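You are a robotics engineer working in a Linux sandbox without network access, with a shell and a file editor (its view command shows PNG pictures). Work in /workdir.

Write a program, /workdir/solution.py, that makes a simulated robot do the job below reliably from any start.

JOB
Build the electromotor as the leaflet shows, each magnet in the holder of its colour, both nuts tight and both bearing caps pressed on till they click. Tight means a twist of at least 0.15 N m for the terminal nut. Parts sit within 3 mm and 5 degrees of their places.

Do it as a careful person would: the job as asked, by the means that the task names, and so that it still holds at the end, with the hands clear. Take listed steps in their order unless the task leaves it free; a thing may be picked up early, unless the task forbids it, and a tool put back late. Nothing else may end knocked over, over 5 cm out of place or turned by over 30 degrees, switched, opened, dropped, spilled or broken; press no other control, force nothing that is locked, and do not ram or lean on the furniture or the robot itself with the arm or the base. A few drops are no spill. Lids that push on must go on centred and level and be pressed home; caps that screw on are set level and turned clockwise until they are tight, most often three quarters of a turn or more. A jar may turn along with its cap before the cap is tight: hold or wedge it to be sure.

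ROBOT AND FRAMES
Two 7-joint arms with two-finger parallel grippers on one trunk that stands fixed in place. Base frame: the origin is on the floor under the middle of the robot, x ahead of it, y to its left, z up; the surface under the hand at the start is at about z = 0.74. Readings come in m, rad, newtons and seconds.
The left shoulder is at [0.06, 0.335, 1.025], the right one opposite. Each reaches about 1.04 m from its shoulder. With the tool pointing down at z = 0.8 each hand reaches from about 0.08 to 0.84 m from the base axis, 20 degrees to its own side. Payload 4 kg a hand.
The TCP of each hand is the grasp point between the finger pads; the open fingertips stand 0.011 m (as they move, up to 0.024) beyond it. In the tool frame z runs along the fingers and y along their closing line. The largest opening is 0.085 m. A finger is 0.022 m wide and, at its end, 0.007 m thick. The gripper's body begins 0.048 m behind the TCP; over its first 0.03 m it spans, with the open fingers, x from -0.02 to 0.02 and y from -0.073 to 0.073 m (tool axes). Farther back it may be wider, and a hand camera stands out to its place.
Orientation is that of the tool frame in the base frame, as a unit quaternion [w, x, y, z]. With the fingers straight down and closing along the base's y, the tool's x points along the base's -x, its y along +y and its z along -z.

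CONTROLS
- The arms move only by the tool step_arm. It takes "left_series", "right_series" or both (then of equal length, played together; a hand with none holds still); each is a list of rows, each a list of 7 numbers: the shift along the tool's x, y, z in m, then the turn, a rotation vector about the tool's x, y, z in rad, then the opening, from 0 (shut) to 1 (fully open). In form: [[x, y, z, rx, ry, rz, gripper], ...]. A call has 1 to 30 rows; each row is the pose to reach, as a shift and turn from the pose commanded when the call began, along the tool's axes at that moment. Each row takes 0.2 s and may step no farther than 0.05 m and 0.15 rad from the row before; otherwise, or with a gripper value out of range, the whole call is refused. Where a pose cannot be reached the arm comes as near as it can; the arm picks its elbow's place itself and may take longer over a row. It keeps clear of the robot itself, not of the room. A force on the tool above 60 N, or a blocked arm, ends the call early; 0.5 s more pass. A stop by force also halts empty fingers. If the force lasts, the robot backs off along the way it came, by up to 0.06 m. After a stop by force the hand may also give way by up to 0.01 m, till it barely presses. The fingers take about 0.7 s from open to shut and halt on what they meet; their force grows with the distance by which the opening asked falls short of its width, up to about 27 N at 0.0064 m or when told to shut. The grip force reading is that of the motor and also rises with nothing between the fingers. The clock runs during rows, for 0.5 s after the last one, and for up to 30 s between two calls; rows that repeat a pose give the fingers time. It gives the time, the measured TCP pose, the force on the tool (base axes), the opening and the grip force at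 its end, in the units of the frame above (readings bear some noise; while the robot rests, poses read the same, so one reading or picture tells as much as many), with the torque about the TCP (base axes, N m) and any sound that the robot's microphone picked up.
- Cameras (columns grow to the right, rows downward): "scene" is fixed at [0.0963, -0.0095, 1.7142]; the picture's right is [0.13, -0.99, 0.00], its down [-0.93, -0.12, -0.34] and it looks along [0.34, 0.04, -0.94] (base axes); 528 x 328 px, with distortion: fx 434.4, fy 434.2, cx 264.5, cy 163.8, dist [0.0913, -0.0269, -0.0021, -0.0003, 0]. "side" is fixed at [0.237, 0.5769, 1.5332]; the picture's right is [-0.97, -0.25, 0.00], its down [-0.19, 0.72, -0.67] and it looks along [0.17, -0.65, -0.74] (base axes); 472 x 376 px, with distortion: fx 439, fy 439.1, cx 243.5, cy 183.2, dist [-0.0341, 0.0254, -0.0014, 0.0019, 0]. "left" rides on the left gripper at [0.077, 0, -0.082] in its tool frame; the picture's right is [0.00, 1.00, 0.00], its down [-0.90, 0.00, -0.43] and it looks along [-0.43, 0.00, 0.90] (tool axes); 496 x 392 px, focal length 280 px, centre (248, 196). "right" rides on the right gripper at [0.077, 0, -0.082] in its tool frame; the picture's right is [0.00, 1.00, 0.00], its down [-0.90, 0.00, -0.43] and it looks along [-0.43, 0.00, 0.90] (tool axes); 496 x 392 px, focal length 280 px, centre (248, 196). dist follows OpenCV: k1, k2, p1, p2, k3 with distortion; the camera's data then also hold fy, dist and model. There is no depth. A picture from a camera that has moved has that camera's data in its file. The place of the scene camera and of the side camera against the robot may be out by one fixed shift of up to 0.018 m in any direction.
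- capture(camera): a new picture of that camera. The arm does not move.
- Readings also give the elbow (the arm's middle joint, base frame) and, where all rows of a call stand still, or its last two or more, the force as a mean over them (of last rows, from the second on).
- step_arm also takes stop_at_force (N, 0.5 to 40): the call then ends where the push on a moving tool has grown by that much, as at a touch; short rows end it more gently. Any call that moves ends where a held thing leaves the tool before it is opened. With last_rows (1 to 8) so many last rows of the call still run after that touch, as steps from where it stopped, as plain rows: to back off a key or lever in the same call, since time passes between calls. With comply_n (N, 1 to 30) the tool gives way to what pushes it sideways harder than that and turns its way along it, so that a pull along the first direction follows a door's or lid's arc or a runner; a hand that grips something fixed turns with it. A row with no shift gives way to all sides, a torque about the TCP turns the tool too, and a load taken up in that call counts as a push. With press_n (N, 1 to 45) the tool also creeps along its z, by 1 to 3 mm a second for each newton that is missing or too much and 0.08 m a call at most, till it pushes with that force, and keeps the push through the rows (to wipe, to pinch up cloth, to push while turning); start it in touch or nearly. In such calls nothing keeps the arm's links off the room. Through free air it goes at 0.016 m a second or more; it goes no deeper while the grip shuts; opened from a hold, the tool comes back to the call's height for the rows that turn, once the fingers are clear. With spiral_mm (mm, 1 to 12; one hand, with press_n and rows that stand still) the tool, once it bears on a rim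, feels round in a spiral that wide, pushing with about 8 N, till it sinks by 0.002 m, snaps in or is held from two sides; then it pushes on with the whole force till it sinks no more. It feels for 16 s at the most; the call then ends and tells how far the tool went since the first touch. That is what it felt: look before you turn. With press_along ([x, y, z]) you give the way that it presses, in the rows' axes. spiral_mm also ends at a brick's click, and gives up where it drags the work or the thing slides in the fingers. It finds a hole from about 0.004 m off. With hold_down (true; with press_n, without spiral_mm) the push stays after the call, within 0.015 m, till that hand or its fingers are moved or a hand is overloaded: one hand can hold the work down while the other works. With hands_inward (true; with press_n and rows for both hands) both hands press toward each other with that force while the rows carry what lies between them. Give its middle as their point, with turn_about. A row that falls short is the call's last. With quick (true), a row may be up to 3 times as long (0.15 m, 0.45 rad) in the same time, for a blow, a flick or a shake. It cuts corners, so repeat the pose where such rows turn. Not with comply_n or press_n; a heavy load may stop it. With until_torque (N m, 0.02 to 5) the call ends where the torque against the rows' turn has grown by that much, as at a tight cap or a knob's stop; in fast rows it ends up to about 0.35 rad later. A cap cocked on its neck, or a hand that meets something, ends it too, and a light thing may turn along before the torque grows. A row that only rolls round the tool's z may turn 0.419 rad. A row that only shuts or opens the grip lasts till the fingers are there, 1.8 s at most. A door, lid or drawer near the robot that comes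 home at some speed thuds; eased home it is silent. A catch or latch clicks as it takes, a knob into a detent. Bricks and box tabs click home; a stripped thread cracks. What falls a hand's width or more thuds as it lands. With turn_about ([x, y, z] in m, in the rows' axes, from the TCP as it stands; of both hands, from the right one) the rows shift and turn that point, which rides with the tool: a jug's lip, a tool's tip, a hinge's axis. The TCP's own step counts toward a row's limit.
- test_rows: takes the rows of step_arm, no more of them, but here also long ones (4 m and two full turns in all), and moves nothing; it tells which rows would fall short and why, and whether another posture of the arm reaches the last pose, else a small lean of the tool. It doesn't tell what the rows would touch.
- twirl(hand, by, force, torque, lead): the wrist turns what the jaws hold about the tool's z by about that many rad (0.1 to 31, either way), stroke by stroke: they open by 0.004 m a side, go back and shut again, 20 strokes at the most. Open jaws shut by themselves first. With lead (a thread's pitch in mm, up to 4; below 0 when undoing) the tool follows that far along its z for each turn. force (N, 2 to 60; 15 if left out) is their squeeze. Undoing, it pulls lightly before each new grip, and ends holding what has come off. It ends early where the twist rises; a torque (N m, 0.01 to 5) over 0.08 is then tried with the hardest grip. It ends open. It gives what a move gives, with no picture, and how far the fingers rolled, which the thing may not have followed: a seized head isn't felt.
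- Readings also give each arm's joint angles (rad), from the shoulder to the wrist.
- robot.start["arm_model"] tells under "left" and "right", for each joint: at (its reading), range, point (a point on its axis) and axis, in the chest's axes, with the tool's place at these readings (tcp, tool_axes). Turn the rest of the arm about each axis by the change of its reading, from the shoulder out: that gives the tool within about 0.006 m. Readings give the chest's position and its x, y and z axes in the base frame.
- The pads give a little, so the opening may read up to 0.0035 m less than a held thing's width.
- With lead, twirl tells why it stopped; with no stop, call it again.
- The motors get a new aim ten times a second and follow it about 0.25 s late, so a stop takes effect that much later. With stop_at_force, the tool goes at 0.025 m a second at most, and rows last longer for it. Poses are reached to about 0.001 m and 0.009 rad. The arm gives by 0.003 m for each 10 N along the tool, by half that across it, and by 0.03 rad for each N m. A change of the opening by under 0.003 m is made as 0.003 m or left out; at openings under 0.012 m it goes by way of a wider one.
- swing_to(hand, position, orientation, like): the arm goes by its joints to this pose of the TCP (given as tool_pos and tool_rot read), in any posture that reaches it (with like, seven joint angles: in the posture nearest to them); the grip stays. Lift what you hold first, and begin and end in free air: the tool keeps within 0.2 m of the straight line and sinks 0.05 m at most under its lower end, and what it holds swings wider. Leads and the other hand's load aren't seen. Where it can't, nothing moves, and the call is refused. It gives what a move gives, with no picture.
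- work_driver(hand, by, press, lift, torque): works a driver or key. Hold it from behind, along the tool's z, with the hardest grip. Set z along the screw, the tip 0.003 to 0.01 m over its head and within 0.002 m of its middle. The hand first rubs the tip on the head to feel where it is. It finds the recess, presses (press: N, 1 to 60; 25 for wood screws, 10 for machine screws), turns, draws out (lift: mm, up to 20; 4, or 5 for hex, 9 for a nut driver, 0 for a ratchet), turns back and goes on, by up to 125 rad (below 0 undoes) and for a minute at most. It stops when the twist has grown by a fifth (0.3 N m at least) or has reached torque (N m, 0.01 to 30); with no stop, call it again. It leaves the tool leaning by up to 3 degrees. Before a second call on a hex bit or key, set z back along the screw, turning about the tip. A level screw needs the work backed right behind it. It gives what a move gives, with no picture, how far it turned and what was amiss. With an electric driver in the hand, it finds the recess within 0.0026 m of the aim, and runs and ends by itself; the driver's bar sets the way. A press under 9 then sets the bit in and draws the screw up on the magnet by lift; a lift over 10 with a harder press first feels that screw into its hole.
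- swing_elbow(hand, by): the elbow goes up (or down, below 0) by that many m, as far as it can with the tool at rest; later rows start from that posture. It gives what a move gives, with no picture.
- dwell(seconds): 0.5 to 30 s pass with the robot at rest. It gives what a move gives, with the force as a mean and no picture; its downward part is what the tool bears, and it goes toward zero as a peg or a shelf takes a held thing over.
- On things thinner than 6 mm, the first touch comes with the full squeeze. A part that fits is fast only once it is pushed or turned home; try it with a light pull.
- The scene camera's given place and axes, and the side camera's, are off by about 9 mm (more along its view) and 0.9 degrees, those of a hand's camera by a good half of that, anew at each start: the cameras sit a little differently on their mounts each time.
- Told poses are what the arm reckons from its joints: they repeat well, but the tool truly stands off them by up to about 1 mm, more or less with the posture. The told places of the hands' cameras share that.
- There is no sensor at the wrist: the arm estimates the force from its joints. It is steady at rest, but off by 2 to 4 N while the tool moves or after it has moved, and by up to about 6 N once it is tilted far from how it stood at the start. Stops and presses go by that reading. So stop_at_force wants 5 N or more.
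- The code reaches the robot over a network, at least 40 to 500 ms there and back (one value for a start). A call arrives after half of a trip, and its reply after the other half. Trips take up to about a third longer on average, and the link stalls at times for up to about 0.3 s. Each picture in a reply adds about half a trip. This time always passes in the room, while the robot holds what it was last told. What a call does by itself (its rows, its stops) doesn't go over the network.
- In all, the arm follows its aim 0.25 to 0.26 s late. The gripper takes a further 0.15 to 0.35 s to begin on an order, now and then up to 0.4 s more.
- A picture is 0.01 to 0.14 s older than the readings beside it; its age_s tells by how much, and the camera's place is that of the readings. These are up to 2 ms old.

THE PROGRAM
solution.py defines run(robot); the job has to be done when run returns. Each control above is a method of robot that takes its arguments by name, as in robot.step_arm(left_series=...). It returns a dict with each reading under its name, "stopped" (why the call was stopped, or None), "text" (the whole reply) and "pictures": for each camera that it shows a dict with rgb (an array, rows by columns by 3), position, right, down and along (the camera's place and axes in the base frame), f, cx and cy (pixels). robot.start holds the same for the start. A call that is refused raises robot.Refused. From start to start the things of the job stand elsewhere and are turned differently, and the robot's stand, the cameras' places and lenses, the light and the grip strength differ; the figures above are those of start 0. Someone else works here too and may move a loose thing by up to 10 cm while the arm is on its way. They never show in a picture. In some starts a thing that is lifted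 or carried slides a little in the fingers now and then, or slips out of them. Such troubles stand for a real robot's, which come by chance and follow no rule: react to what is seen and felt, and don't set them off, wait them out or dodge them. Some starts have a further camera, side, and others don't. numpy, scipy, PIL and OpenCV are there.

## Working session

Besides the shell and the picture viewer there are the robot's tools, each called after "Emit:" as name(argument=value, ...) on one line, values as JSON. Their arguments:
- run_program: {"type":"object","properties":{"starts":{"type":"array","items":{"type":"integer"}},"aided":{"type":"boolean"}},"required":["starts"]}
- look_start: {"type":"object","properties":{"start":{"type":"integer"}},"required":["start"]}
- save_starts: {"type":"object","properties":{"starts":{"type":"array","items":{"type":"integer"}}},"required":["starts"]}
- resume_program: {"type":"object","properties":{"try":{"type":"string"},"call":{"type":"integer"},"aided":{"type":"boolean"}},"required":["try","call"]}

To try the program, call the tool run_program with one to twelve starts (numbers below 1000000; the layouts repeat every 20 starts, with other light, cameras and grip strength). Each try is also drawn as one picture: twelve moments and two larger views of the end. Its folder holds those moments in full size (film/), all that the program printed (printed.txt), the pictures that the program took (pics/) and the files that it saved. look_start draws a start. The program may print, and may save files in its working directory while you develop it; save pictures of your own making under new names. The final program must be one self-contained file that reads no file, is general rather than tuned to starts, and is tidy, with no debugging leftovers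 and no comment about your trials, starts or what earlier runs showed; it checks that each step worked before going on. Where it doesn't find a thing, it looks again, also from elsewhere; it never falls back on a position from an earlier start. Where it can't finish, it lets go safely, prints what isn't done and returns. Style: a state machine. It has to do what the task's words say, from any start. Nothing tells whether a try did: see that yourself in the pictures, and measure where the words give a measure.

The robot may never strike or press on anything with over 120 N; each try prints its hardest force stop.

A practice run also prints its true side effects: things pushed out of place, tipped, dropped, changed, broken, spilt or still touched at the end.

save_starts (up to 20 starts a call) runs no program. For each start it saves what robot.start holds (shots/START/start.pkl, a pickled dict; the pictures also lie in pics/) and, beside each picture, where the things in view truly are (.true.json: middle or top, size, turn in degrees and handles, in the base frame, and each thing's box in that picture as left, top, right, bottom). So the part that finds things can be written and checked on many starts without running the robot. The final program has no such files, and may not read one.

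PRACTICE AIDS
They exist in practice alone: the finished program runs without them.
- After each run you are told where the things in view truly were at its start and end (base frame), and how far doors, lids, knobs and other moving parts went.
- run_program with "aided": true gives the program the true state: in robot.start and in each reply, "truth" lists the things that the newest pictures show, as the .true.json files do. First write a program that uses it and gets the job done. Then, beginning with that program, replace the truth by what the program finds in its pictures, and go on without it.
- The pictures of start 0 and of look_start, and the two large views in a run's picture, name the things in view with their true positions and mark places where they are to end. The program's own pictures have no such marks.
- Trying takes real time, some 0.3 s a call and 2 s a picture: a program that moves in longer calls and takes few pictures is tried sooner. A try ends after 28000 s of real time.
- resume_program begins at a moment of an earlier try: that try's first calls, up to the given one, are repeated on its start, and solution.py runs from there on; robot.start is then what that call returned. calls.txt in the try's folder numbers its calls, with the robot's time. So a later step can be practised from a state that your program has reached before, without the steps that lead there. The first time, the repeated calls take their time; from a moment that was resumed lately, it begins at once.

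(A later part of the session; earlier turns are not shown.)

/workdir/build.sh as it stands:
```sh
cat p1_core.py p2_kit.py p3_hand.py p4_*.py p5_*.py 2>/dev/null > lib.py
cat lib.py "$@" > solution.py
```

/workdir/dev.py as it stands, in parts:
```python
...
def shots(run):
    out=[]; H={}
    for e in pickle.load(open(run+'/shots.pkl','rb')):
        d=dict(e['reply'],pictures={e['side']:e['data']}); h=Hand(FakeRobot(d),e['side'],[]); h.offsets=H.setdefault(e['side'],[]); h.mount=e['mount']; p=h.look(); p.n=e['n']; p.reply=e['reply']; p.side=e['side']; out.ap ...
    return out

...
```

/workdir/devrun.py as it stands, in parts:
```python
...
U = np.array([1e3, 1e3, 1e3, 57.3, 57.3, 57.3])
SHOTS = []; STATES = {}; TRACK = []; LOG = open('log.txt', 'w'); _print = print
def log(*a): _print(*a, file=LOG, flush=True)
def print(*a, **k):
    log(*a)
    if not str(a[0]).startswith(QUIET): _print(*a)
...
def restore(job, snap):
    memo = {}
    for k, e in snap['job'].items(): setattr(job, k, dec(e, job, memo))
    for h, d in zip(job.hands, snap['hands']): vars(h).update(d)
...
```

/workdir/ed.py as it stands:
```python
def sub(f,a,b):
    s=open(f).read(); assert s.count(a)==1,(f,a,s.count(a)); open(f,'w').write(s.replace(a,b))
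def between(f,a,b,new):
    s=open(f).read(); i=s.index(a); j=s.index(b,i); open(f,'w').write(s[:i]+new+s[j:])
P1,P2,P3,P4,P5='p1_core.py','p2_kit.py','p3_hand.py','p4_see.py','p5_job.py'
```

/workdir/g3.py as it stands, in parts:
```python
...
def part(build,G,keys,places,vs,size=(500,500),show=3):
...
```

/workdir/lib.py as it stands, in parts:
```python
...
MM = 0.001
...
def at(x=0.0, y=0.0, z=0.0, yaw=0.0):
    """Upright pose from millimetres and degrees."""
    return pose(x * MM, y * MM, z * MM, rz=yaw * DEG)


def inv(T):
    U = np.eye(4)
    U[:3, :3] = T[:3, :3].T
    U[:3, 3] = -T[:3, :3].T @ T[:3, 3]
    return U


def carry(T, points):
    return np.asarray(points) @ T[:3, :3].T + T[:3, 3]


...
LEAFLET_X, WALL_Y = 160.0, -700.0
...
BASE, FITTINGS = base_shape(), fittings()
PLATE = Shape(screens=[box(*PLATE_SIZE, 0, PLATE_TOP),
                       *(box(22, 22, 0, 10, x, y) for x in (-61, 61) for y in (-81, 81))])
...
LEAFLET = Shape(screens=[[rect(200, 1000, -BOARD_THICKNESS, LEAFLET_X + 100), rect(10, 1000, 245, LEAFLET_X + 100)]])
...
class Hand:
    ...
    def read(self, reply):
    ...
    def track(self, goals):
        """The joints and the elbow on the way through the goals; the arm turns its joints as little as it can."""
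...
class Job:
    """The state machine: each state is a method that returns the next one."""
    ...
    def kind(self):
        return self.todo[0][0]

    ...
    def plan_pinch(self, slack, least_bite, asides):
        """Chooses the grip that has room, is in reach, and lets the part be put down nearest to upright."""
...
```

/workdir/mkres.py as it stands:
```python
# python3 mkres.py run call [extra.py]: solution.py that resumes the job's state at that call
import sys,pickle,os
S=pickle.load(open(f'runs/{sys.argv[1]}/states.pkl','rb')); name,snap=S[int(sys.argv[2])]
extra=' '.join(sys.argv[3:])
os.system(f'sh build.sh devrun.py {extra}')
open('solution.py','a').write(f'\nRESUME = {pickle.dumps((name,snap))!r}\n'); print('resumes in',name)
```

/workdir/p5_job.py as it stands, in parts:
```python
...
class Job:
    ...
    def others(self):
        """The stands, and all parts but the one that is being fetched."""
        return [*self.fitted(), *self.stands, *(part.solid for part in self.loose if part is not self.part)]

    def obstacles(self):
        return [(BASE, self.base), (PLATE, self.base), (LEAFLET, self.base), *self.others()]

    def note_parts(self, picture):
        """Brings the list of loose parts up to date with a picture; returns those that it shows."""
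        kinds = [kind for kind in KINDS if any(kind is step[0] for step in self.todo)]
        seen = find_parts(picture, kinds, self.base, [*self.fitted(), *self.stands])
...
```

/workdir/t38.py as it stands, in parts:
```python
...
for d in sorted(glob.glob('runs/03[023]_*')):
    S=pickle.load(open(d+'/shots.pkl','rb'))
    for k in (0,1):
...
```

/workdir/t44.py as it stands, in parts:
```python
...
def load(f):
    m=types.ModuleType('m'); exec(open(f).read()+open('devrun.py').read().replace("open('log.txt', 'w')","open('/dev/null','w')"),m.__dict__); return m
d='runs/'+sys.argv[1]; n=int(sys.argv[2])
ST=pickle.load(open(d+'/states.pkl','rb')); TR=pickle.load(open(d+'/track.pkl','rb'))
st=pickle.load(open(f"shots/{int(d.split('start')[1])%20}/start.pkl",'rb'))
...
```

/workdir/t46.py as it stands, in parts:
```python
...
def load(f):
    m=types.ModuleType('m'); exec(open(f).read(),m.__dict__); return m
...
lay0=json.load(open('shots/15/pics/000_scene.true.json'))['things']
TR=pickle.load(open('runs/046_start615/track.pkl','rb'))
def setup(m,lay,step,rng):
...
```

```bash
cd /workdir && diff lib.v036.bak lib.py; awk 'length>120' lib.py | wc -l; sh build.sh devrun.py x4.py; echo "SEED = 7; CHANCE = 0.4" >> solution.py
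```

```text
1222a1223,1230
> def next_pinches(kind, side):
>     """The best grips on a part that lies free on this side, with the camera over and under the wrist."""
>     grips = [(merit, hold, width) for merit, hold, width in pinches(Part(kind, side, 1), *ROOMY[1:])
>              if heights(hand_at(side @ hold, width)).min() > 0.8 * MM]
>     grips.sort(key=first)
>     return {(side @ hold)[2, 0] > 0: (hold, width) for merit, hold, width in grips if merit > grips[-1][0] - 5}.values()
> 
> 
1488c1496
<         """Chooses the hold from above and the way round that leave most room, here and at the seat."""
---
>         """Chooses the hold from above and the way round with most room, here and at the seat, and least turn."""
1493a1502,1506
>         def seated(yaw, hold, width):
>             seat = self.todo[0][1] @ at(yaw=yaw)
>             swing = abs(wrap(yaw_of(self.base @ seat) - yaw_of(self.part.place))) * (kind.twin == 180)
>             return room(self.base @ seat @ hold, width + 7) - swing / 10, seat
> 
1498,1499c1511
<                 seats = [self.todo[0][1] @ at(yaw=yaw) for yaw in range(0, 360, kind.twin)]
<                 there, seat = max(((room(self.base @ seat @ hold, width + 7), seat) for seat in seats), key=first)
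---
>                 there, seat = max((seated(yaw, hold, width) for yaw in range(0, 360, kind.twin)), key=first)
1641a1654
>         There has to be room for that next grip, too.
1645c1658
<         def rated(place):
---
>         def rated(place, grips):
1649a1663
>             boxed_in = all(room_for(place @ grip, width + SLACK, obstacles, 1) < 0.5 for grip, width in grips)
1651c1665,1666
<             return space / 5 + room / 2 - 20 * (room < 3) + 4 * inward - hand.strain(T) ** 2 + self.whim(), place
---
>             merit = space / 5 + room / 2 - 20 * (room < 3) - 2.5 * boxed_in + 4 * inward - hand.strain(T) ** 2
>             return merit + self.whim(), place
1655c1670
<             options = []
---
>             options, grips = [], next_pinches(self.kind, side)
1657c1672,1673
<                 options += sorted((rated(self.lookout(hand, x, y, 0, yaw) @ side) for x, y in spots), key=first)[-3:]
---
>                 places = (self.lookout(hand, x, y, 0, yaw) @ side for x, y in spots)
>                 options += sorted((rated(place, grips) for place in places), key=first)[-3:]
0
```

Emit:
run_program(starts=[115,117,119,123], aided=true)

```text
start 115: the program ran to its end; ended at 960 s after 398 calls; force stops 0; side effects: none; picture: runs/047_start115/film.png
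truly, at the start (base frame, m): bearing post middle [0.34, 0.37, 0.789], turned -90.0 degrees; bearing post middle [0.34, 0.305, 0.789], turned -90.0 degrees; wound armature middle [0.51, -0.073, 0.787], turned 0.0 degrees; red magnet block middle [0.49, 0.375, 0.785], turned -90.0 degrees; blue magnet block middle [0.49, 0.3, 0.785], turned -90.0 degrees; brush holder middle [0.394, -0.015, 0.79], turned -90.0 degrees; brush holder middle [0.394, -0.07, 0.79], turned -90.0 degrees; bearing cap middle [0.41, 0.37, 0.772], turned -90.0 degrees; bearing cap middle [0.41, 0.305, 0.772], turned -90.0 degrees; terminal nut middle [0.33, -0.13, 0.772], turned -90.0 degrees; terminal nut middle [0.395, -0.13, 0.772], turned -90.0 degrees; motor base middle [0.42, 0.135, 0.786], turned -90.0 degrees; electromotor board middle [0.425, 0.125, 0.765], turned -90.0 degrees; electromotor leaflet middle [0.743, 0.059, 0.873], turned -106.0 degrees
truly, at the end (base frame, m): bearing post middle [0.421, 0.19, 0.805], turned -90.0 degrees; bearing post middle [0.42, 0.077, 0.805], turned -90.0 degrees; wound armature middle [0.421, 0.138, 0.819], turned 0.0 degrees; red magnet block middle [0.394, 0.145, 0.815], turned -90.0 degrees; blue magnet block middle [0.446, 0.145, 0.815], turned -91.0 degrees; brush holder middle [0.39, 0.098, 0.806], turned -91.0 degrees; brush holder middle [0.45, 0.097, 0.806], turned 90.0 degrees; bearing cap middle [0.421, 0.19, 0.832], turned -91.0 degrees; bearing cap middle [0.42, 0.077, 0.832], turned -90.0 degrees; terminal nut middle [0.464, 0.097, 0.8], turned 178.0 degrees; terminal nut middle [0.376, 0.097, 0.8], turned -117.0 degrees; motor base middle [0.42, 0.135, 0.786], turned -90.0 degrees; electromotor board middle [0.425, 0.125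, 0.765], turned -90.0 degrees; electromotor leaflet middle [0.743, 0.059, 0.873], turned -106.0 degrees
robot time 959.9 real 674 calls 398
elbows [ 0.25 -0.55]

start 117: the program ran to its end; ended at 1197 s after 527 calls; force stops 0; side effects: none; picture: runs/047_start117/film.png
truly, at the start (base frame, m): bearing post middle [0.39, 0.37, 0.789], turned -90.0 degrees; bearing post middle [0.39, 0.305, 0.789], turned -90.0 degrees; wound armature middle [0.56, -0.073, 0.787], turned 0.0 degrees; red magnet block middle [0.54, 0.375, 0.785], turned -90.0 degrees; blue magnet block middle [0.54, 0.3, 0.785], turned -90.0 degrees; brush holder middle [0.444, -0.015, 0.79], turned -90.0 degrees; brush holder middle [0.444, -0.07, 0.79], turned -90.0 degrees; bearing cap middle [0.46, 0.37, 0.772], turned -90.0 degrees; bearing cap middle [0.46, 0.305, 0.772], turned -90.0 degrees; terminal nut middle [0.38, -0.13, 0.772], turned -90.0 degrees; terminal nut middle [0.445, -0.13, 0.772], turned -90.0 degrees; motor base middle [0.47, 0.135, 0.786], turned -90.0 degrees; electromotor board middle [0.475, 0.125, 0.765], turned -90.0 degrees; electromotor leaflet middle [0.79, 0.217, 0.873], turned -106.0 degrees
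truly, at the end (base frame, m): bearing post middle [0.471, 0.19, 0.805], turned -90.0 degrees; bearing post middle [0.47, 0.077, 0.805], turned 90.0 degrees; wound armature middle [0.471, 0.137, 0.819], turned 0.0 degrees; red magnet block middle [0.444, 0.145, 0.815], turned -90.0 degrees; blue magnet block middle [0.496, 0.145, 0.815], turned -91.0 degrees; brush holder middle [0.44, 0.098, 0.806], turned -91.0 degrees; brush holder middle [0.501, 0.097, 0.806], turned 90.0 degrees; bearing cap middle [0.471, 0.19, 0.832], turned -90.0 degrees; bearing cap middle [0.47, 0.077, 0.832], turned -90.0 degrees; terminal nut middle [0.514, 0.097, 0.8], turned -177.0 degrees; terminal nut middle [0.426, 0.097, 0.8], turned 53.0 degrees; motor base middle [0.47, 0.135, 0.786], turned -90.0 degrees; electromotor board middle [0.475, 0.125, 0.765], turned -90.0 degrees; electromotor leaflet middle [0.79, 0.217, 0.873], turned -106.0 degrees
robot time 1196.9 real 814 calls 527
elbows [ 0.42 -0.46]

start 119: the program ran to its end; ended at 1286 s after 612 calls; force stops 0; side effects: none; picture: runs/047_start119/film.png
truly, at the start (base frame, m): bearing post middle [0.39, 0.22, 0.789], turned -90.0 degrees; bearing post middle [0.39, 0.155, 0.789], turned -90.0 degrees; wound armature middle [0.56, -0.223, 0.787], turned 0.0 degrees; red magnet block middle [0.54, 0.225, 0.785], turned -90.0 degrees; blue magnet block middle [0.54, 0.15, 0.785], turned -90.0 degrees; brush holder middle [0.444, -0.165, 0.79], turned -90.0 degrees; brush holder middle [0.444, -0.22, 0.79], turned -90.0 degrees; bearing cap middle [0.46, 0.22, 0.772], turned -90.0 degrees; bearing cap middle [0.46, 0.155, 0.772], turned -90.0 degrees; terminal nut middle [0.38, -0.28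, 0.772], turned -90.0 degrees; terminal nut middle [0.445, -0.28, 0.772], turned -90.0 degrees; motor base middle [0.47, -0.015, 0.786], turned -90.0 degrees; electromotor board middle [0.475, -0.025, 0.765], turned -90.0 degrees; electromotor leaflet middle [0.779, -0.073, 0.873], turned -80.0 degrees
truly, at the end (base frame, m): bearing post middle [0.47, 0.04, 0.805], turned -90.0 degrees; bearing post middle [0.47, -0.073, 0.805], turned -91.0 degrees; wound armature middle [0.47, -0.013, 0.819], turned 0.0 degrees; red magnet block middle [0.444, -0.005, 0.815], turned -90.0 degrees; blue magnet block middle [0.496, -0.005, 0.815], turned -90.0 degrees; brush holder middle [0.44, -0.053, 0.806], turned -90.0 degrees; brush holder middle [0.501, -0.052, 0.806], turned 90.0 degrees; bearing cap middle [0.47, 0.04, 0.832], turned -90.0 degrees; bearing cap middle [0.47, -0.073, 0.832], turned -91.0 degrees; terminal nut middle [0.514, -0.053, 0.8], turned -160.0 degrees; terminal nut middle [0.426, -0.053, 0.8], turned -90.0 degrees; motor base middle [0.47, -0.015, 0.786], turned -90.0 degrees; electromotor board middle [0.475, -0.025, 0.765], turned -90.0 degrees; electromotor leaflet middle [0.779, -0.073, 0.873], turned -80.0 degrees
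robot time 1286.3 real 843 calls 612
elbows [ 0.47 -0.43]

start 123: the program ran to its end; ended at 1498 s after 546 calls; force stops 0; side effects: none; picture: runs/047_start123/film.png
truly, at the start (base frame, m): bearing post middle [0.34, 0.27, 0.789], turned -90.0 degrees; bearing post middle [0.34, 0.205, 0.789], turned -90.0 degrees; wound armature middle [0.51, -0.173, 0.787], turned 0.0 degrees; red magnet block middle [0.49, 0.275, 0.785], turned -90.0 degrees; blue magnet block middle [0.49, 0.2, 0.785], turned -90.0 degrees; brush holder middle [0.394, -0.115, 0.79], turned -90.0 degrees; brush holder middle [0.394, -0.17, 0.79], turned -90.0 degrees; bearing cap middle [0.41, 0.27, 0.772], turned -90.0 degrees; bearing cap middle [0.41, 0.205, 0.772], turned -90.0 degrees; terminal nut middle [0.33, -0.23, 0.772], turned -90.0 degrees; terminal nut middle [0.395, -0.23, 0.772], turned -90.0 degrees; motor base middle [0.42, 0.035, 0.786], turned -90.0 degrees; electromotor board middle [0.425, 0.025, 0.765], turned -90.0 degrees; electromotor leaflet middle [0.732, 0.142, 0.873], turned -101.0 degrees
truly, at the end (base frame, m): bearing post middle [0.419, 0.089, 0.805], turned -90.0 degrees; bearing post middle [0.419, -0.024, 0.805], turned 90.0 degrees; wound armature middle [0.604, -0.016, 0.759], turned 163.0 degrees; red magnet block middle [0.49, 0.275, 0.785], turned -90.0 degrees; blue magnet block middle [0.49, 0.2, 0.785], turned -90.0 degrees; brush holder middle [0.39, -0.004, 0.806], turned -90.0 degrees; brush holder middle [0.449, -0.003, 0.806], turned 91.0 degrees; bearing cap middle [0.41, 0.27, 0.772], turned -90.0 degrees; bearing cap middle [0.41, 0.205, 0.772], turned -90.0 degrees; terminal nut middle [0.464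, -0.003, 0.8], turned -161.0 degrees; terminal nut middle [0.376, -0.004, 0.8], turned -115.0 degrees; motor base middle [0.419, 0.034, 0.786], turned -90.0 degrees; electromotor board middle [0.425, 0.025, 0.765], turned -90.0 degrees; electromotor leaflet middle [0.747, 0.141, 0.873], turned -97.0 degrees
not done: armature
not done: bearing cap
not done: bearing cap
not done: red magnet
not done: blue magnet
robot time 1498.1 real 1086 calls 546
elbows [ 0.35 -0.53]
```

```bash
cd /workdir; for s in 115 117 119 123; do echo "== $s"; grep -E "^DROP|^trouble" runs/047_start$s/log.txt | cut -c1-110 | grep -v injected; done; grep -n -A400 "^DROP armature" runs/047_start123/log.txt | grep -v -E "seen|shot|truth|refine" | cut -c1-170 | head -110
```

```text
== 115
DROP bearing post seat 0.6 [-0. 56. 78.]
DROP terminal nut transit 0.79 [ 17. -85.  84.]
DROP blue magnet lift 0.58 [ 69. 165.  70.]
== 117
DROP bearing post transit 0.51 [-39.  52.  86.]
DROP bearing post lift 0.2 [-81. 234.  40.]
DROP brush holder transit 0.4 [ -27. -106.  101.]
DROP terminal nut lift 0.7 [ -25. -265.   61.]
DROP bearing cap seat 0.68 [ 0. 56. 85.]
== 119
DROP bearing post lift 0.16 [-80. 234.  37.]
DROP brush holder seat 0.84 [ 31. -38.  77.]
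DROP terminal nut transit 0.22 [ -28. -215.   85.]
DROP terminal nut seat 0.33 [ 44. -38.  76.]
DROP bearing cap transit 0.91 [  0. -37.  92.]
== 123
DROP bearing post transit 0.76 [-19.  -4.  87.]
DROP bearing post transit 0.32 [-53. 178.  99.]
DROP terminal nut lift 0.94 [ -25. -264.   81.]
DROP armature transit 0.74 [ 23. -54.  96.]
trouble: the fingers can't get at the armature
trouble: the fingers can't get at the armature
trouble: the fingers can't get at the armature
trouble: the fingers can't get at the armature
trouble: the fingers can't get at the armature
trouble: the fingers can't get at the armature
trouble: the fingers can't get at the armature
trouble: the fingers can't get at the armature
trouble: the fingers can't get at the armature
trouble: the fingers can't get at the armature
trouble: the fingers can't get at the armature
trouble: the fingers can't get at the armature
368:DROP armature transit 0.74 [ 23. -54.  96.]
369-trouble: injected drop
370-recover call 367 t=853.5 armature right [ 23.4 -44.1 137.8   1.2   5.5 -90. ] open 0.0 wrist 66
371-choose call 368 t=854.6 armature right [ 23.4 -44.1 137.9   1.2   5.5 -90. ] open 0.0 wrist 66
372-search call 368 t=854.6 armature right [ 23.4 -44.1 137.9   1.2   5.5 -90. ] open 0.0 wrist 66
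406-choose call 390 t=893.9 armature left [ -60.1  250.1  260.3   -0.2   -0.1 -130. ] open 85.1 wrist -58
407-examine call 391 t=897.2 armature right [  24.9 -270.1  220.5    0.    -0.1  180. ] open 85.1 wrist 2
415-     solved [184. -52.  -6.] from [179. -55. -13.] tilt 0 s0.55
416-plan call 398 t=912.7 armature right [ 110.2  -54.8  117.3    0.1    0.4 -145.9] open 85.1 wrist 17
417-trouble: the fingers can't get at the armature
418-recover call 398 t=912.7 armature right [ 110.2  -54.8  117.3    0.1    0.4 -145.9] open 85.1 wrist 17
419-choose call 399 t=933.7 armature right [ 110.3  -55.   117.4    0.1    0.5 -145.9] open 85.1 wrist 17
420-examine call 399 t=933.7 armature right [ 110.3  -55.   117.4    0.1    0.5 -145.9] open 85.1 wrist 17
428-     solved [184. -53.  -6.] from [184. -52.  -6.] tilt 0 s0.53
436-     solved [184. -52.  -6.] from [184. -53.  -6.] tilt 0 s0.50
437-plan call 413 t=971.9 armature right [ 110.3  -52.4  125.1   -0.1    0.2 -111. ] open 85.1 wrist 47
438-trouble: the fingers can't get at the armature
439-recover call 413 t=971.9 armature right [ 110.3  -52.4  125.1   -0.1    0.2 -111. ] open 85.1 wrist 47
440-choose call 414 t=992.0 armature right [ 110.3  -52.2  125.    -0.1    0.3 -110.9] open 85.1 wrist 47
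441-examine call 414 t=992.0 armature right [ 110.3  -52.2  125.    -0.1    0.3 -110.9] open 85.1 wrist 47
449-     solved [184. -52.  -6.] from [184. -52.  -6.] tilt 0 s0.56
450-plan call 421 t=1007.3 armature right [ 110.1  -52.1  124.4    0.    -0.2 -146.1] open 85.1 wrist 16
451-trouble: the fingers can't get at the armature
452-recover call 421 t=1007.3 armature right [ 110.1  -52.1  124.4    0.    -0.2 -146.1] open 85.1 wrist 16
453-choose call 422 t=1028.5 armature right [ 110.1  -52.3  124.3   -0.    -0.1 -146.2] open 85.1 wrist 16
454-examine call 422 t=1028.5 armature right [ 110.1  -52.3  124.3   -0.    -0.1 -146.2] open 85.1 wrist 16
462-     solved [184. -53.  -6.] from [184. -52.  -6.] tilt 0 s0.54
470-     solved [184. -53.  -6.] from [184. -53.  -6.] tilt 0 s0.53
471-plan call 436 t=1067.3 armature right [ 109.9  -52.7  125.    -0.1    0.  -111. ] open 85.1 wrist 47
472-trouble: the fingers can't get at the armature
473-recover call 436 t=1067.3 armature right [ 109.9  -52.7  125.    -0.1    0.  -111. ] open 85.1 wrist 47
474-choose call 437 t=1088.0 armature right [ 110.2  -52.3  124.7   -0.1   -0.  -111.1] open 85.1 wrist 47
475-examine call 437 t=1088.0 armature right [ 110.2  -52.3  124.7   -0.1   -0.  -111.1] open 85.1 wrist 47
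483-     solved [184. -53.  -6.] from [184. -53.  -6.] tilt 0 s0.56
484-plan call 444 t=1103.3 armature right [ 109.9  -52.2  124.5    0.4   -0.2 -146.2] open 85.1 wrist 16
485-trouble: the fingers can't get at the armature
486-recover call 444 t=1103.3 armature right [ 109.9  -52.2  124.5    0.4   -0.2 -146.2] open 85.1 wrist 16
487-choose call 445 t=1123.6 armature right [ 110.   -52.2  124.3    0.6   -0.1 -146.2] open 85.1 wrist 16
488-examine call 445 t=1123.6 armature right [ 110.   -52.2  124.3    0.6   -0.1 -146.2] open 85.1 wrist 16
496-     solved [184. -52.  -6.] from [184. -53.  -6.] tilt 0 s0.53
504-     solved [184. -52.  -6.] from [184. -52.  -6.] tilt 0 s0.51
505-plan call 459 t=1162.0 armature right [ 110.3  -52.3  125.1   -0.2   -0.  -111.1] open 85.1 wrist 47
506-trouble: the fingers can't get at the armature
507-recover call 459 t=1162.0 armature right [ 110.3  -52.3  125.1   -0.2   -0.  -111.1] open 85.1 wrist 47
508-choose call 460 t=1181.8 armature right [ 110.3  -52.1  125.1   -0.2   -0.  -111.2] open 85.1 wrist 47
509-examine call 460 t=1181.8 armature right [ 110.3  -52.1  125.1   -0.2   -0.  -111.2] open 85.1 wrist 47
517-     solved [184. -52.  -6.] from [184. -52.  -6.] tilt 0 s0.53
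525-     solved [184. -52.  -6.] from [184. -52.  -6.] tilt 0 s0.52
526-plan call 474 t=1219.3 armature right [ 110.   -52.5  124.5   -0.2    0.2 -111. ] open 85.1 wrist 47
527-trouble: the fingers can't get at the armature
528-recover call 474 t=1219.3 armature right [ 110.   -52.5  124.5   -0.2    0.2 -111. ] open 85.1 wrist 47
529-choose call 475 t=1239.3 armature right [ 109.9  -52.1  124.6   -0.1    0.3 -111.1] open 85.1 wrist 47
530-examine call 475 t=1239.3 armature right [ 109.9  -52.1  124.6   -0.1    0.3 -111.1] open 85.1 wrist 47
538-     solved [184. -53.  -6.] from [184. -52.  -6.] tilt 0 s0.54
546-     solved [184. -52.  -6.] from [184. -53.  -6.] tilt 0 s0.51
547-plan call 489 t=1276.4 armature right [ 110.3  -52.9  125.     0.2    0.1 -111.1] open 85.1 wrist 47
548-trouble: the fingers can't get at the armature
549-recover call 489 t=1276.4 armature right [ 110.3  -52.9  125.     0.2    0.1 -111.1] open 85.1 wrist 47
550-choose call 490 t=1293.6 armature right [ 110.1  -52.8  125.     0.3    0.1 -111.1] open 85.1 wrist 47
551-examine call 490 t=1293.6 armature right [ 110.1  -52.8  125.     0.3    0.1 -111.1] open 85.1 wrist 47
559-     solved [183. -53.  -6.] from [184. -52.  -6.] tilt 0 s0.53
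567-     solved [184. -52.  -6.] from [183. -53.  -6.] tilt 0 s0.50
568-plan call 504 t=1330.2 armature right [ 109.8  -52.9  125.2   -0.     0.4 -111.3] open 85.1 wrist 48
569-trouble: the fingers can't get at the armature
570-recover call 504 t=1330.2 armature right [ 109.8  -52.9  125.2   -0.     0.4 -111.3] open 85.1 wrist 48
571-choose call 505 t=1348.7 armature right [ 110.1  -52.9  125.4    0.1    0.4 -111.2] open 85.1 wrist 48
572-examine call 505 t=1348.7 armature right [ 110.1  -52.9  125.4    0.1    0.4 -111.2] open 85.1 wrist 48
580-     solved [184. -52.  -6.] from [184. -52.  -6.] tilt 0 s0.55
581-plan call 512 t=1364.0 armature right [ 109.5  -52.6  125.2   -0.1   -0.4 -146.1] open 85.1 wrist 17
582-trouble: the fingers can't get at the armature
583-recover call 512 t=1364.0 armature right [ 109.5  -52.6  125.2   -0.1   -0.4 -146.1] open 85.1 wrist 17
584-choose call 513 t=1383.0 armature right [ 109.8  -52.7  124.9   -0.    -0.3 -146.2] open 85.1 wrist 17
585-examine call 513 t=1383.0 armature right [ 109.8  -52.7  124.9   -0.    -0.3 -146.2] open 85.1 wrist 17
593-     solved [184. -52.  -6.] from [184. -52.  -6.] tilt 0 s0.55
601-     solved [184. -52.  -6.] from [184. -52.  -6.] tilt 0 s0.50
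602-plan call 527 t=1420.7 armature right [ 109.5  -52.   125.9   -0.4    0.1 -111.1] open 85.1 wrist 47
603-trouble: the fingers can't get at the armature
604-recover call 527 t=1420.7 armature right [ 109.5  -52.   125.9   -0.4    0.1 -111.1] open 85.1 wrist 47
605-choose call 528 t=1438.4 armature right [ 109.6  -52.3  125.8   -0.3   -0.  -111.1] open 85.1 wrist 47
606-examine call 528 t=1438.4 armature right [ 109.6  -52.3  125.8   -0.3   -0.  -111.1] open 85.1 wrist 47
614-     solved [184. -52.  -6.] from [184. -52.  -6.] tilt 0 s0.52
622-     solved [184. -52.  -6.] from [184. -52.  -6.] tilt 0 s0.49
623-plan call 542 t=1475.0 armature right [ 109.8  -52.7  124.8    0.     0.2 -111.2] open 85.1 wrist 48
624-trouble: the fingers can't get at the armature
625-finish call 542 t=1475.0 armature right [ 109.8  -52.7  124.8    0.     0.2 -111.2] open 85.1 wrist 48
626-not done: armature
627-not done: bearing cap
628-not done: bearing cap
629-not done: red magnet
630-not done: blue magnet
```

View /workdir/runs/047_start123/film.png

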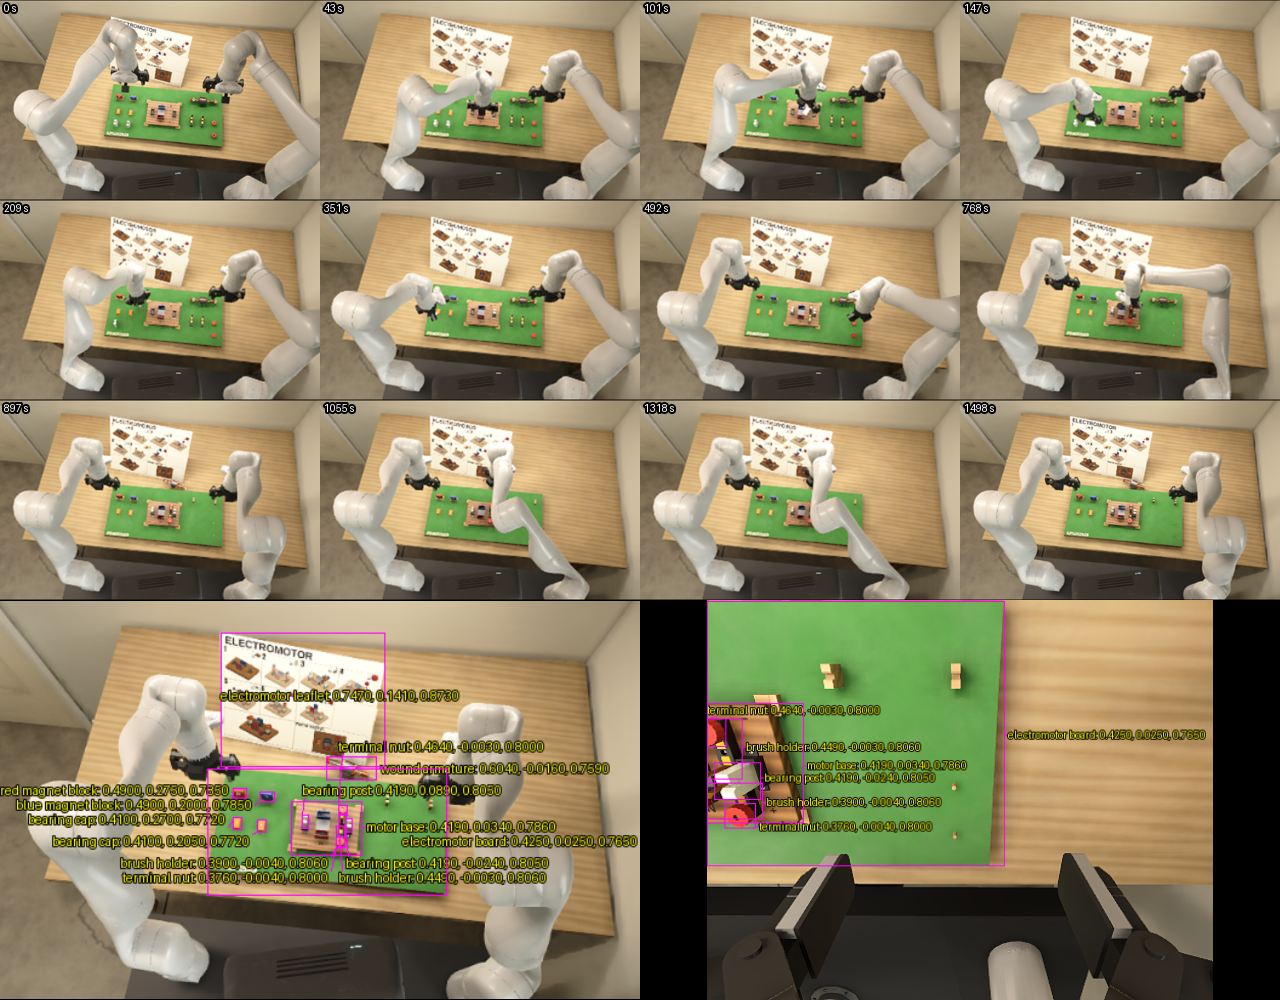

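```bash
cd /workdir && cat > t47.py <<'E'
import sys,pickle,json,numpy as np,types,time,cv2
m=types.ModuleType('m'); exec(open('lib.py').read()+open('devrun.py').read().replace("open('log.txt', 'w')","open('/dev/null','w')"),m.__dict__)
d='runs/047_start123'; n=398
ST=pickle.load(open(d+'/states.pkl','rb')); TR=pickle.load(open(d+'/track.pkl','rb')); SH=pickle.load(open(d+'/shots.pkl','rb'))
st=pickle.load(open("shots/3/start.pkl",'rb'))
class R:
    start=st; n=0; t=0; Refused=KeyError
    def test_rows(s,**k): return {'text':''}
m.JOB=j=m.Job(R()); m.restore(j,ST[n][1]); r=[t for t in TR if t[0]<=n][-1][3]
for h in j.hands: h.read({**r,'text':''})
cv2.imwrite('v/a.png',np.hstack([s['data']['rgb'][...,::-1] for s in SHOTS if False]) if False else np.hstack([s['data']['rgb'][...,::-1] for s in SH if 391<s['n']<=398]))
print([t for t in json.load(open('shots/3/pics/000_scene.true.json'))['things'] if 'leaflet' in t['name']])
far=m.carry(m.inv(j.base)@j.part.place,j.kind.shape.cloud)[:,0].max()*1e3; print('far',far,m.inv(j.base)@j.part.place)
ob=j.obstacles
for back in far-160,far-150,far-140,far-120,300:
    j.obstacles=lambda:[(s,T@m.at(back) if s is m.LEAFLET else T) for s,T in ob()]
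    for name,f in ('hold',j.plan_hold),('roomy',lambda:j.plan_pinch(*m.ROOMY)),('tight',lambda:j.plan_pinch(*m.TIGHT)):
        ok=f(); print(round(back),name,ok,*((j.width,(j.part.place@j.hold)[:3,2],(j.part.place@j.hold)[:3,1]) if ok else ()))
        if ok: break
E
python3 t47.py
```

```text
[{'name': 'electromotor leaflet', 'centre': [0.732, 0.142, 0.873], 'size': [0.42, 0.193, 0.265], 'yaw': -101.0, 'tilt': 0, 'foot_top_z': [0.74, 1.005], 'box': [275, -4, 405, 146]}]
far 213.32982772612695 [[ 0.96  0.3  -0.    0.18]
 [-0.3   0.96  0.   -0.05]
 [ 0.   -0.    1.   -0.01]
 [ 0.    0.    0.    1.  ]]
53 hold False
53 roomy True 37.8 [-0.19 -0.61  0.77] [ 0.96 -0.29 -0.  ]
63 hold True 38 [0. 0. 1.] [ 0.96 -0.29 -0.  ]
73 hold True 38 [0. 0. 1.] [ 0.96 -0.29 -0.  ]
93 hold True 38 [0. 0. 1.] [ 0.96 -0.29 -0.  ]
300 hold True 38 [0. 0. 1.] [ 0.96 -0.29 -0.  ]
```

View /workdir/v/a.png

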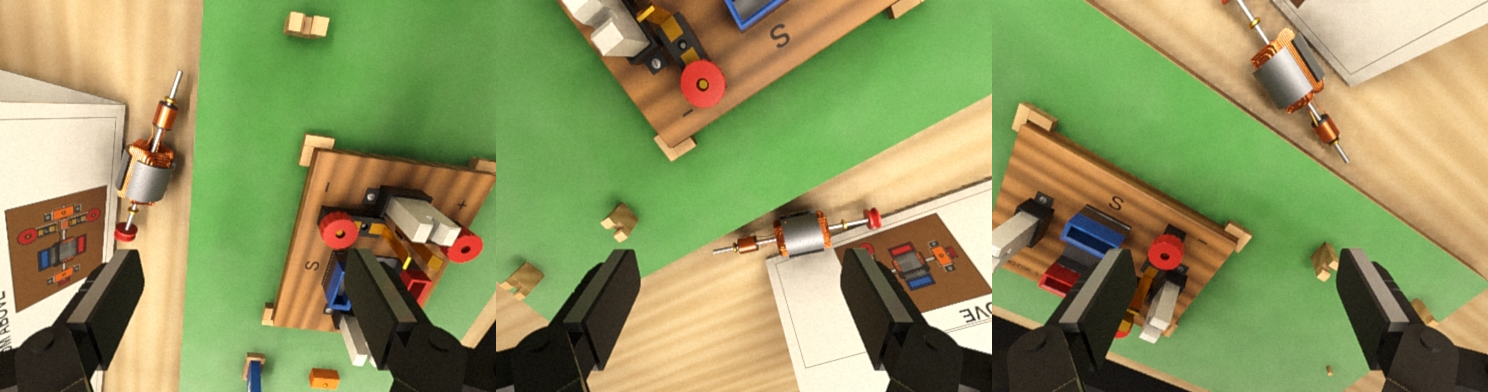

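```bash
cd /workdir && cp p5_job.py p5_job.v9.bak && python3 - <<'E'
from ed import *
sub(P5,'''    def obstacles(self):
        return [(BASE, self.base), (PLATE, self.base), (LEAFLET, self.base), *self.others()]
''','''    def obstacles(self):
        """What the hand keeps clear of; if the part has rolled toward the leaflet, that stands behind it."""
        far = carry(inv(self.base) @ self.part.place, self.kind.shape.cloud)[:, 0].max() / MM
        leaflet = self.base @ at(max(far + 12 - LEAFLET_X, 0))
        return [(BASE, self.base), (PLATE, self.base), (LEAFLET, leaflet), *self.others()]
''')
E
grep -n "obstacles()" p5_job.py; python3 mkres.py 047_start123 398; sed -n 396,400p runs/047_start123/calls.txt
```

```text
266:        hand, kind, obstacles = self.hand, self.kind, self.obstacles()
292:        hand, obstacles = self.hand, self.obstacles()
425:        hand, hold, obstacles = self.hand, inv(self.held), self.obstacles()
resumes in recover
396 908.7 s capture
397 912.7 s step_arm
398 912.9 s capture
399 933.7 s step_arm
400 937.6 s step_arm
```

Emit:
resume_program(try="047_start123", call=398, aided=true)

```text
start 123: the program ran to its end; ended at 1125 s after 110 calls; force stops 0; side effects: none; picture: runs/048_start123/film.png
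truly, at the start (base frame, m): bearing post middle [0.34, 0.27, 0.789], turned -90.0 degrees; bearing post middle [0.34, 0.205, 0.789], turned -90.0 degrees; wound armature middle [0.51, -0.173, 0.787], turned 0.0 degrees; red magnet block middle [0.49, 0.275, 0.785], turned -90.0 degrees; blue magnet block middle [0.49, 0.2, 0.785], turned -90.0 degrees; brush holder middle [0.394, -0.115, 0.79], turned -90.0 degrees; brush holder middle [0.394, -0.17, 0.79], turned -90.0 degrees; bearing cap middle [0.41, 0.27, 0.772], turned -90.0 degrees; bearing cap middle [0.41, 0.205, 0.772], turned -90.0 degrees; terminal nut middle [0.33, -0.23, 0.772], turned -90.0 degrees; terminal nut middle [0.395, -0.23, 0.772], turned -90.0 degrees; motor base middle [0.42, 0.035, 0.786], turned -90.0 degrees; electromotor board middle [0.425, 0.025, 0.765], turned -90.0 degrees; electromotor leaflet middle [0.732, 0.142, 0.873], turned -101.0 degrees
truly, at the end (base frame, m): bearing post middle [0.42, 0.089, 0.805], turned -90.0 degrees; bearing post middle [0.42, -0.024, 0.805], turned 90.0 degrees; wound armature middle [0.42, 0.037, 0.819], turned 180.0 degrees; red magnet block middle [0.394, 0.044, 0.815], turned -90.0 degrees; blue magnet block middle [0.446, 0.045, 0.815], turned -90.0 degrees; brush holder middle [0.39, -0.004, 0.806], turned -90.0 degrees; brush holder middle [0.45, -0.004, 0.806], turned 90.0 degrees; bearing cap middle [0.42, 0.089, 0.832], turned -90.0 degrees; bearing cap middle [0.42, -0.024, 0.832], turned -90.0 degrees; terminal nut middle [0.464, -0.004, 0.8], turned -161.0 degrees; terminal nut middle [0.376, -0.004, 0.8], turned -115.0 degrees; motor base middle [0.42, 0.034, 0.786], turned -90.0 degrees; electromotor board middle [0.425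, 0.025, 0.765], turned -90.0 degrees; electromotor leaflet middle [0.748, 0.141, 0.873], turned -97.0 degrees
robot time 1124.8 real 130 calls 110
elbows [ 0.32 -0.27]
```

```bash
cd /workdir && python3 - <<'E'
import pickle,cv2,numpy as np
ims=[]
for r in '047_start115','048_start123':
    SH=pickle.load(open(f'runs/{r}/shots.pkl','rb'))
    ims.append(np.hstack([cv2.resize(s['data']['rgb'][40:330,90:410,::-1],None,fx=1.5,fy=1.5,interpolation=cv2.INTER_CUBIC) for s in SH[-3:]]))
    print(r,[t for t in SH[-1]['truth'] if 'armature' in t['name']])
cv2.imwrite('v/a.png',np.vstack(ims))
E
grep -E "^placed|can't" runs/048_start123/log.txt | tail -11
```

```text
047_start115 [{'name': 'wound armature', 'centre': [0.421, 0.138, 0.819], 'size': [0.038, 0.037, 0.144], 'yaw': 0.0, 'tilt': 90, 'foot_top_z': [0.797, 0.841]}]
048_start123 [{'name': 'wound armature', 'centre': [0.42, 0.037, 0.819], 'size': [0.038, 0.037, 0.144], 'yaw': 180.0, 'tilt': 90, 'foot_top_z': [0.792, 0.845]}]
placed end [ 0.8   0.21 -0.01  0.01  0.48 -0.03] 0.83
placed end [-0.16 -0.91  0.   -0.16 -0.03  0.03] 0.88
placed end [ 0.1  -0.79 -0.43 -0.21  0.03 -0.6 ] 0.77
placed end [ 0.69 -0.22 -0.39 -0.4  -1.12  0.39] 0.83
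placed end [ 0.13 -0.08  0.04 -0.04  0.15  0.02] 0.88
placed end [-0.07  0.09 -0.15 -0.1  -0.28  0.04] 0.95
placed end [ 0.17  0.29 -0.13  0.65  0.1   0.17] 0.62
placed end [ 0.18  0.22  0.78  0.33  0.05 -0.51] 0.87
placed end [-0.06 -0.38  0.28  0.1   0.22 -0.35] 0.92
placed end [-0.08 -0.17  0.11  0.15  0.33  0.2 ] 0.68
placed end [ 0.11 -0.02  0.08 -0.04 -0.2  -0.22] 0.79
```

View /workdir/v/a.png

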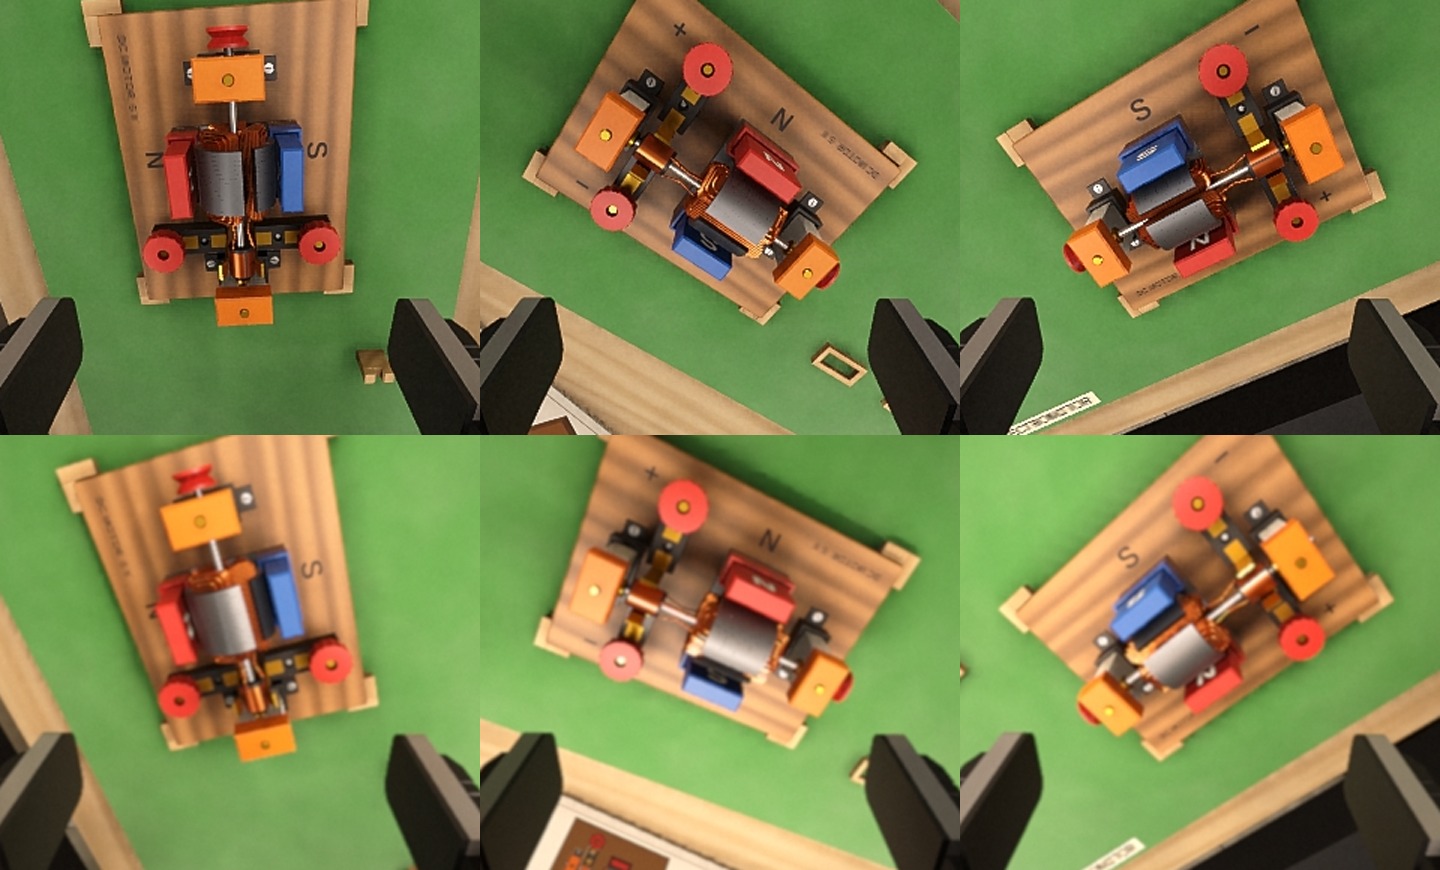

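```bash
cd /workdir && sh build.sh && cp solution.py solution.clean049.bak && python3 -m py_compile solution.py && grep -c -i -E "pickle|imwrite|truth|dev only" solution.py; awk 'length>120' solution.py | wc -l; tail -3 solution.py
```

```text
0
0

def run(robot):
    Job(robot).run()
```

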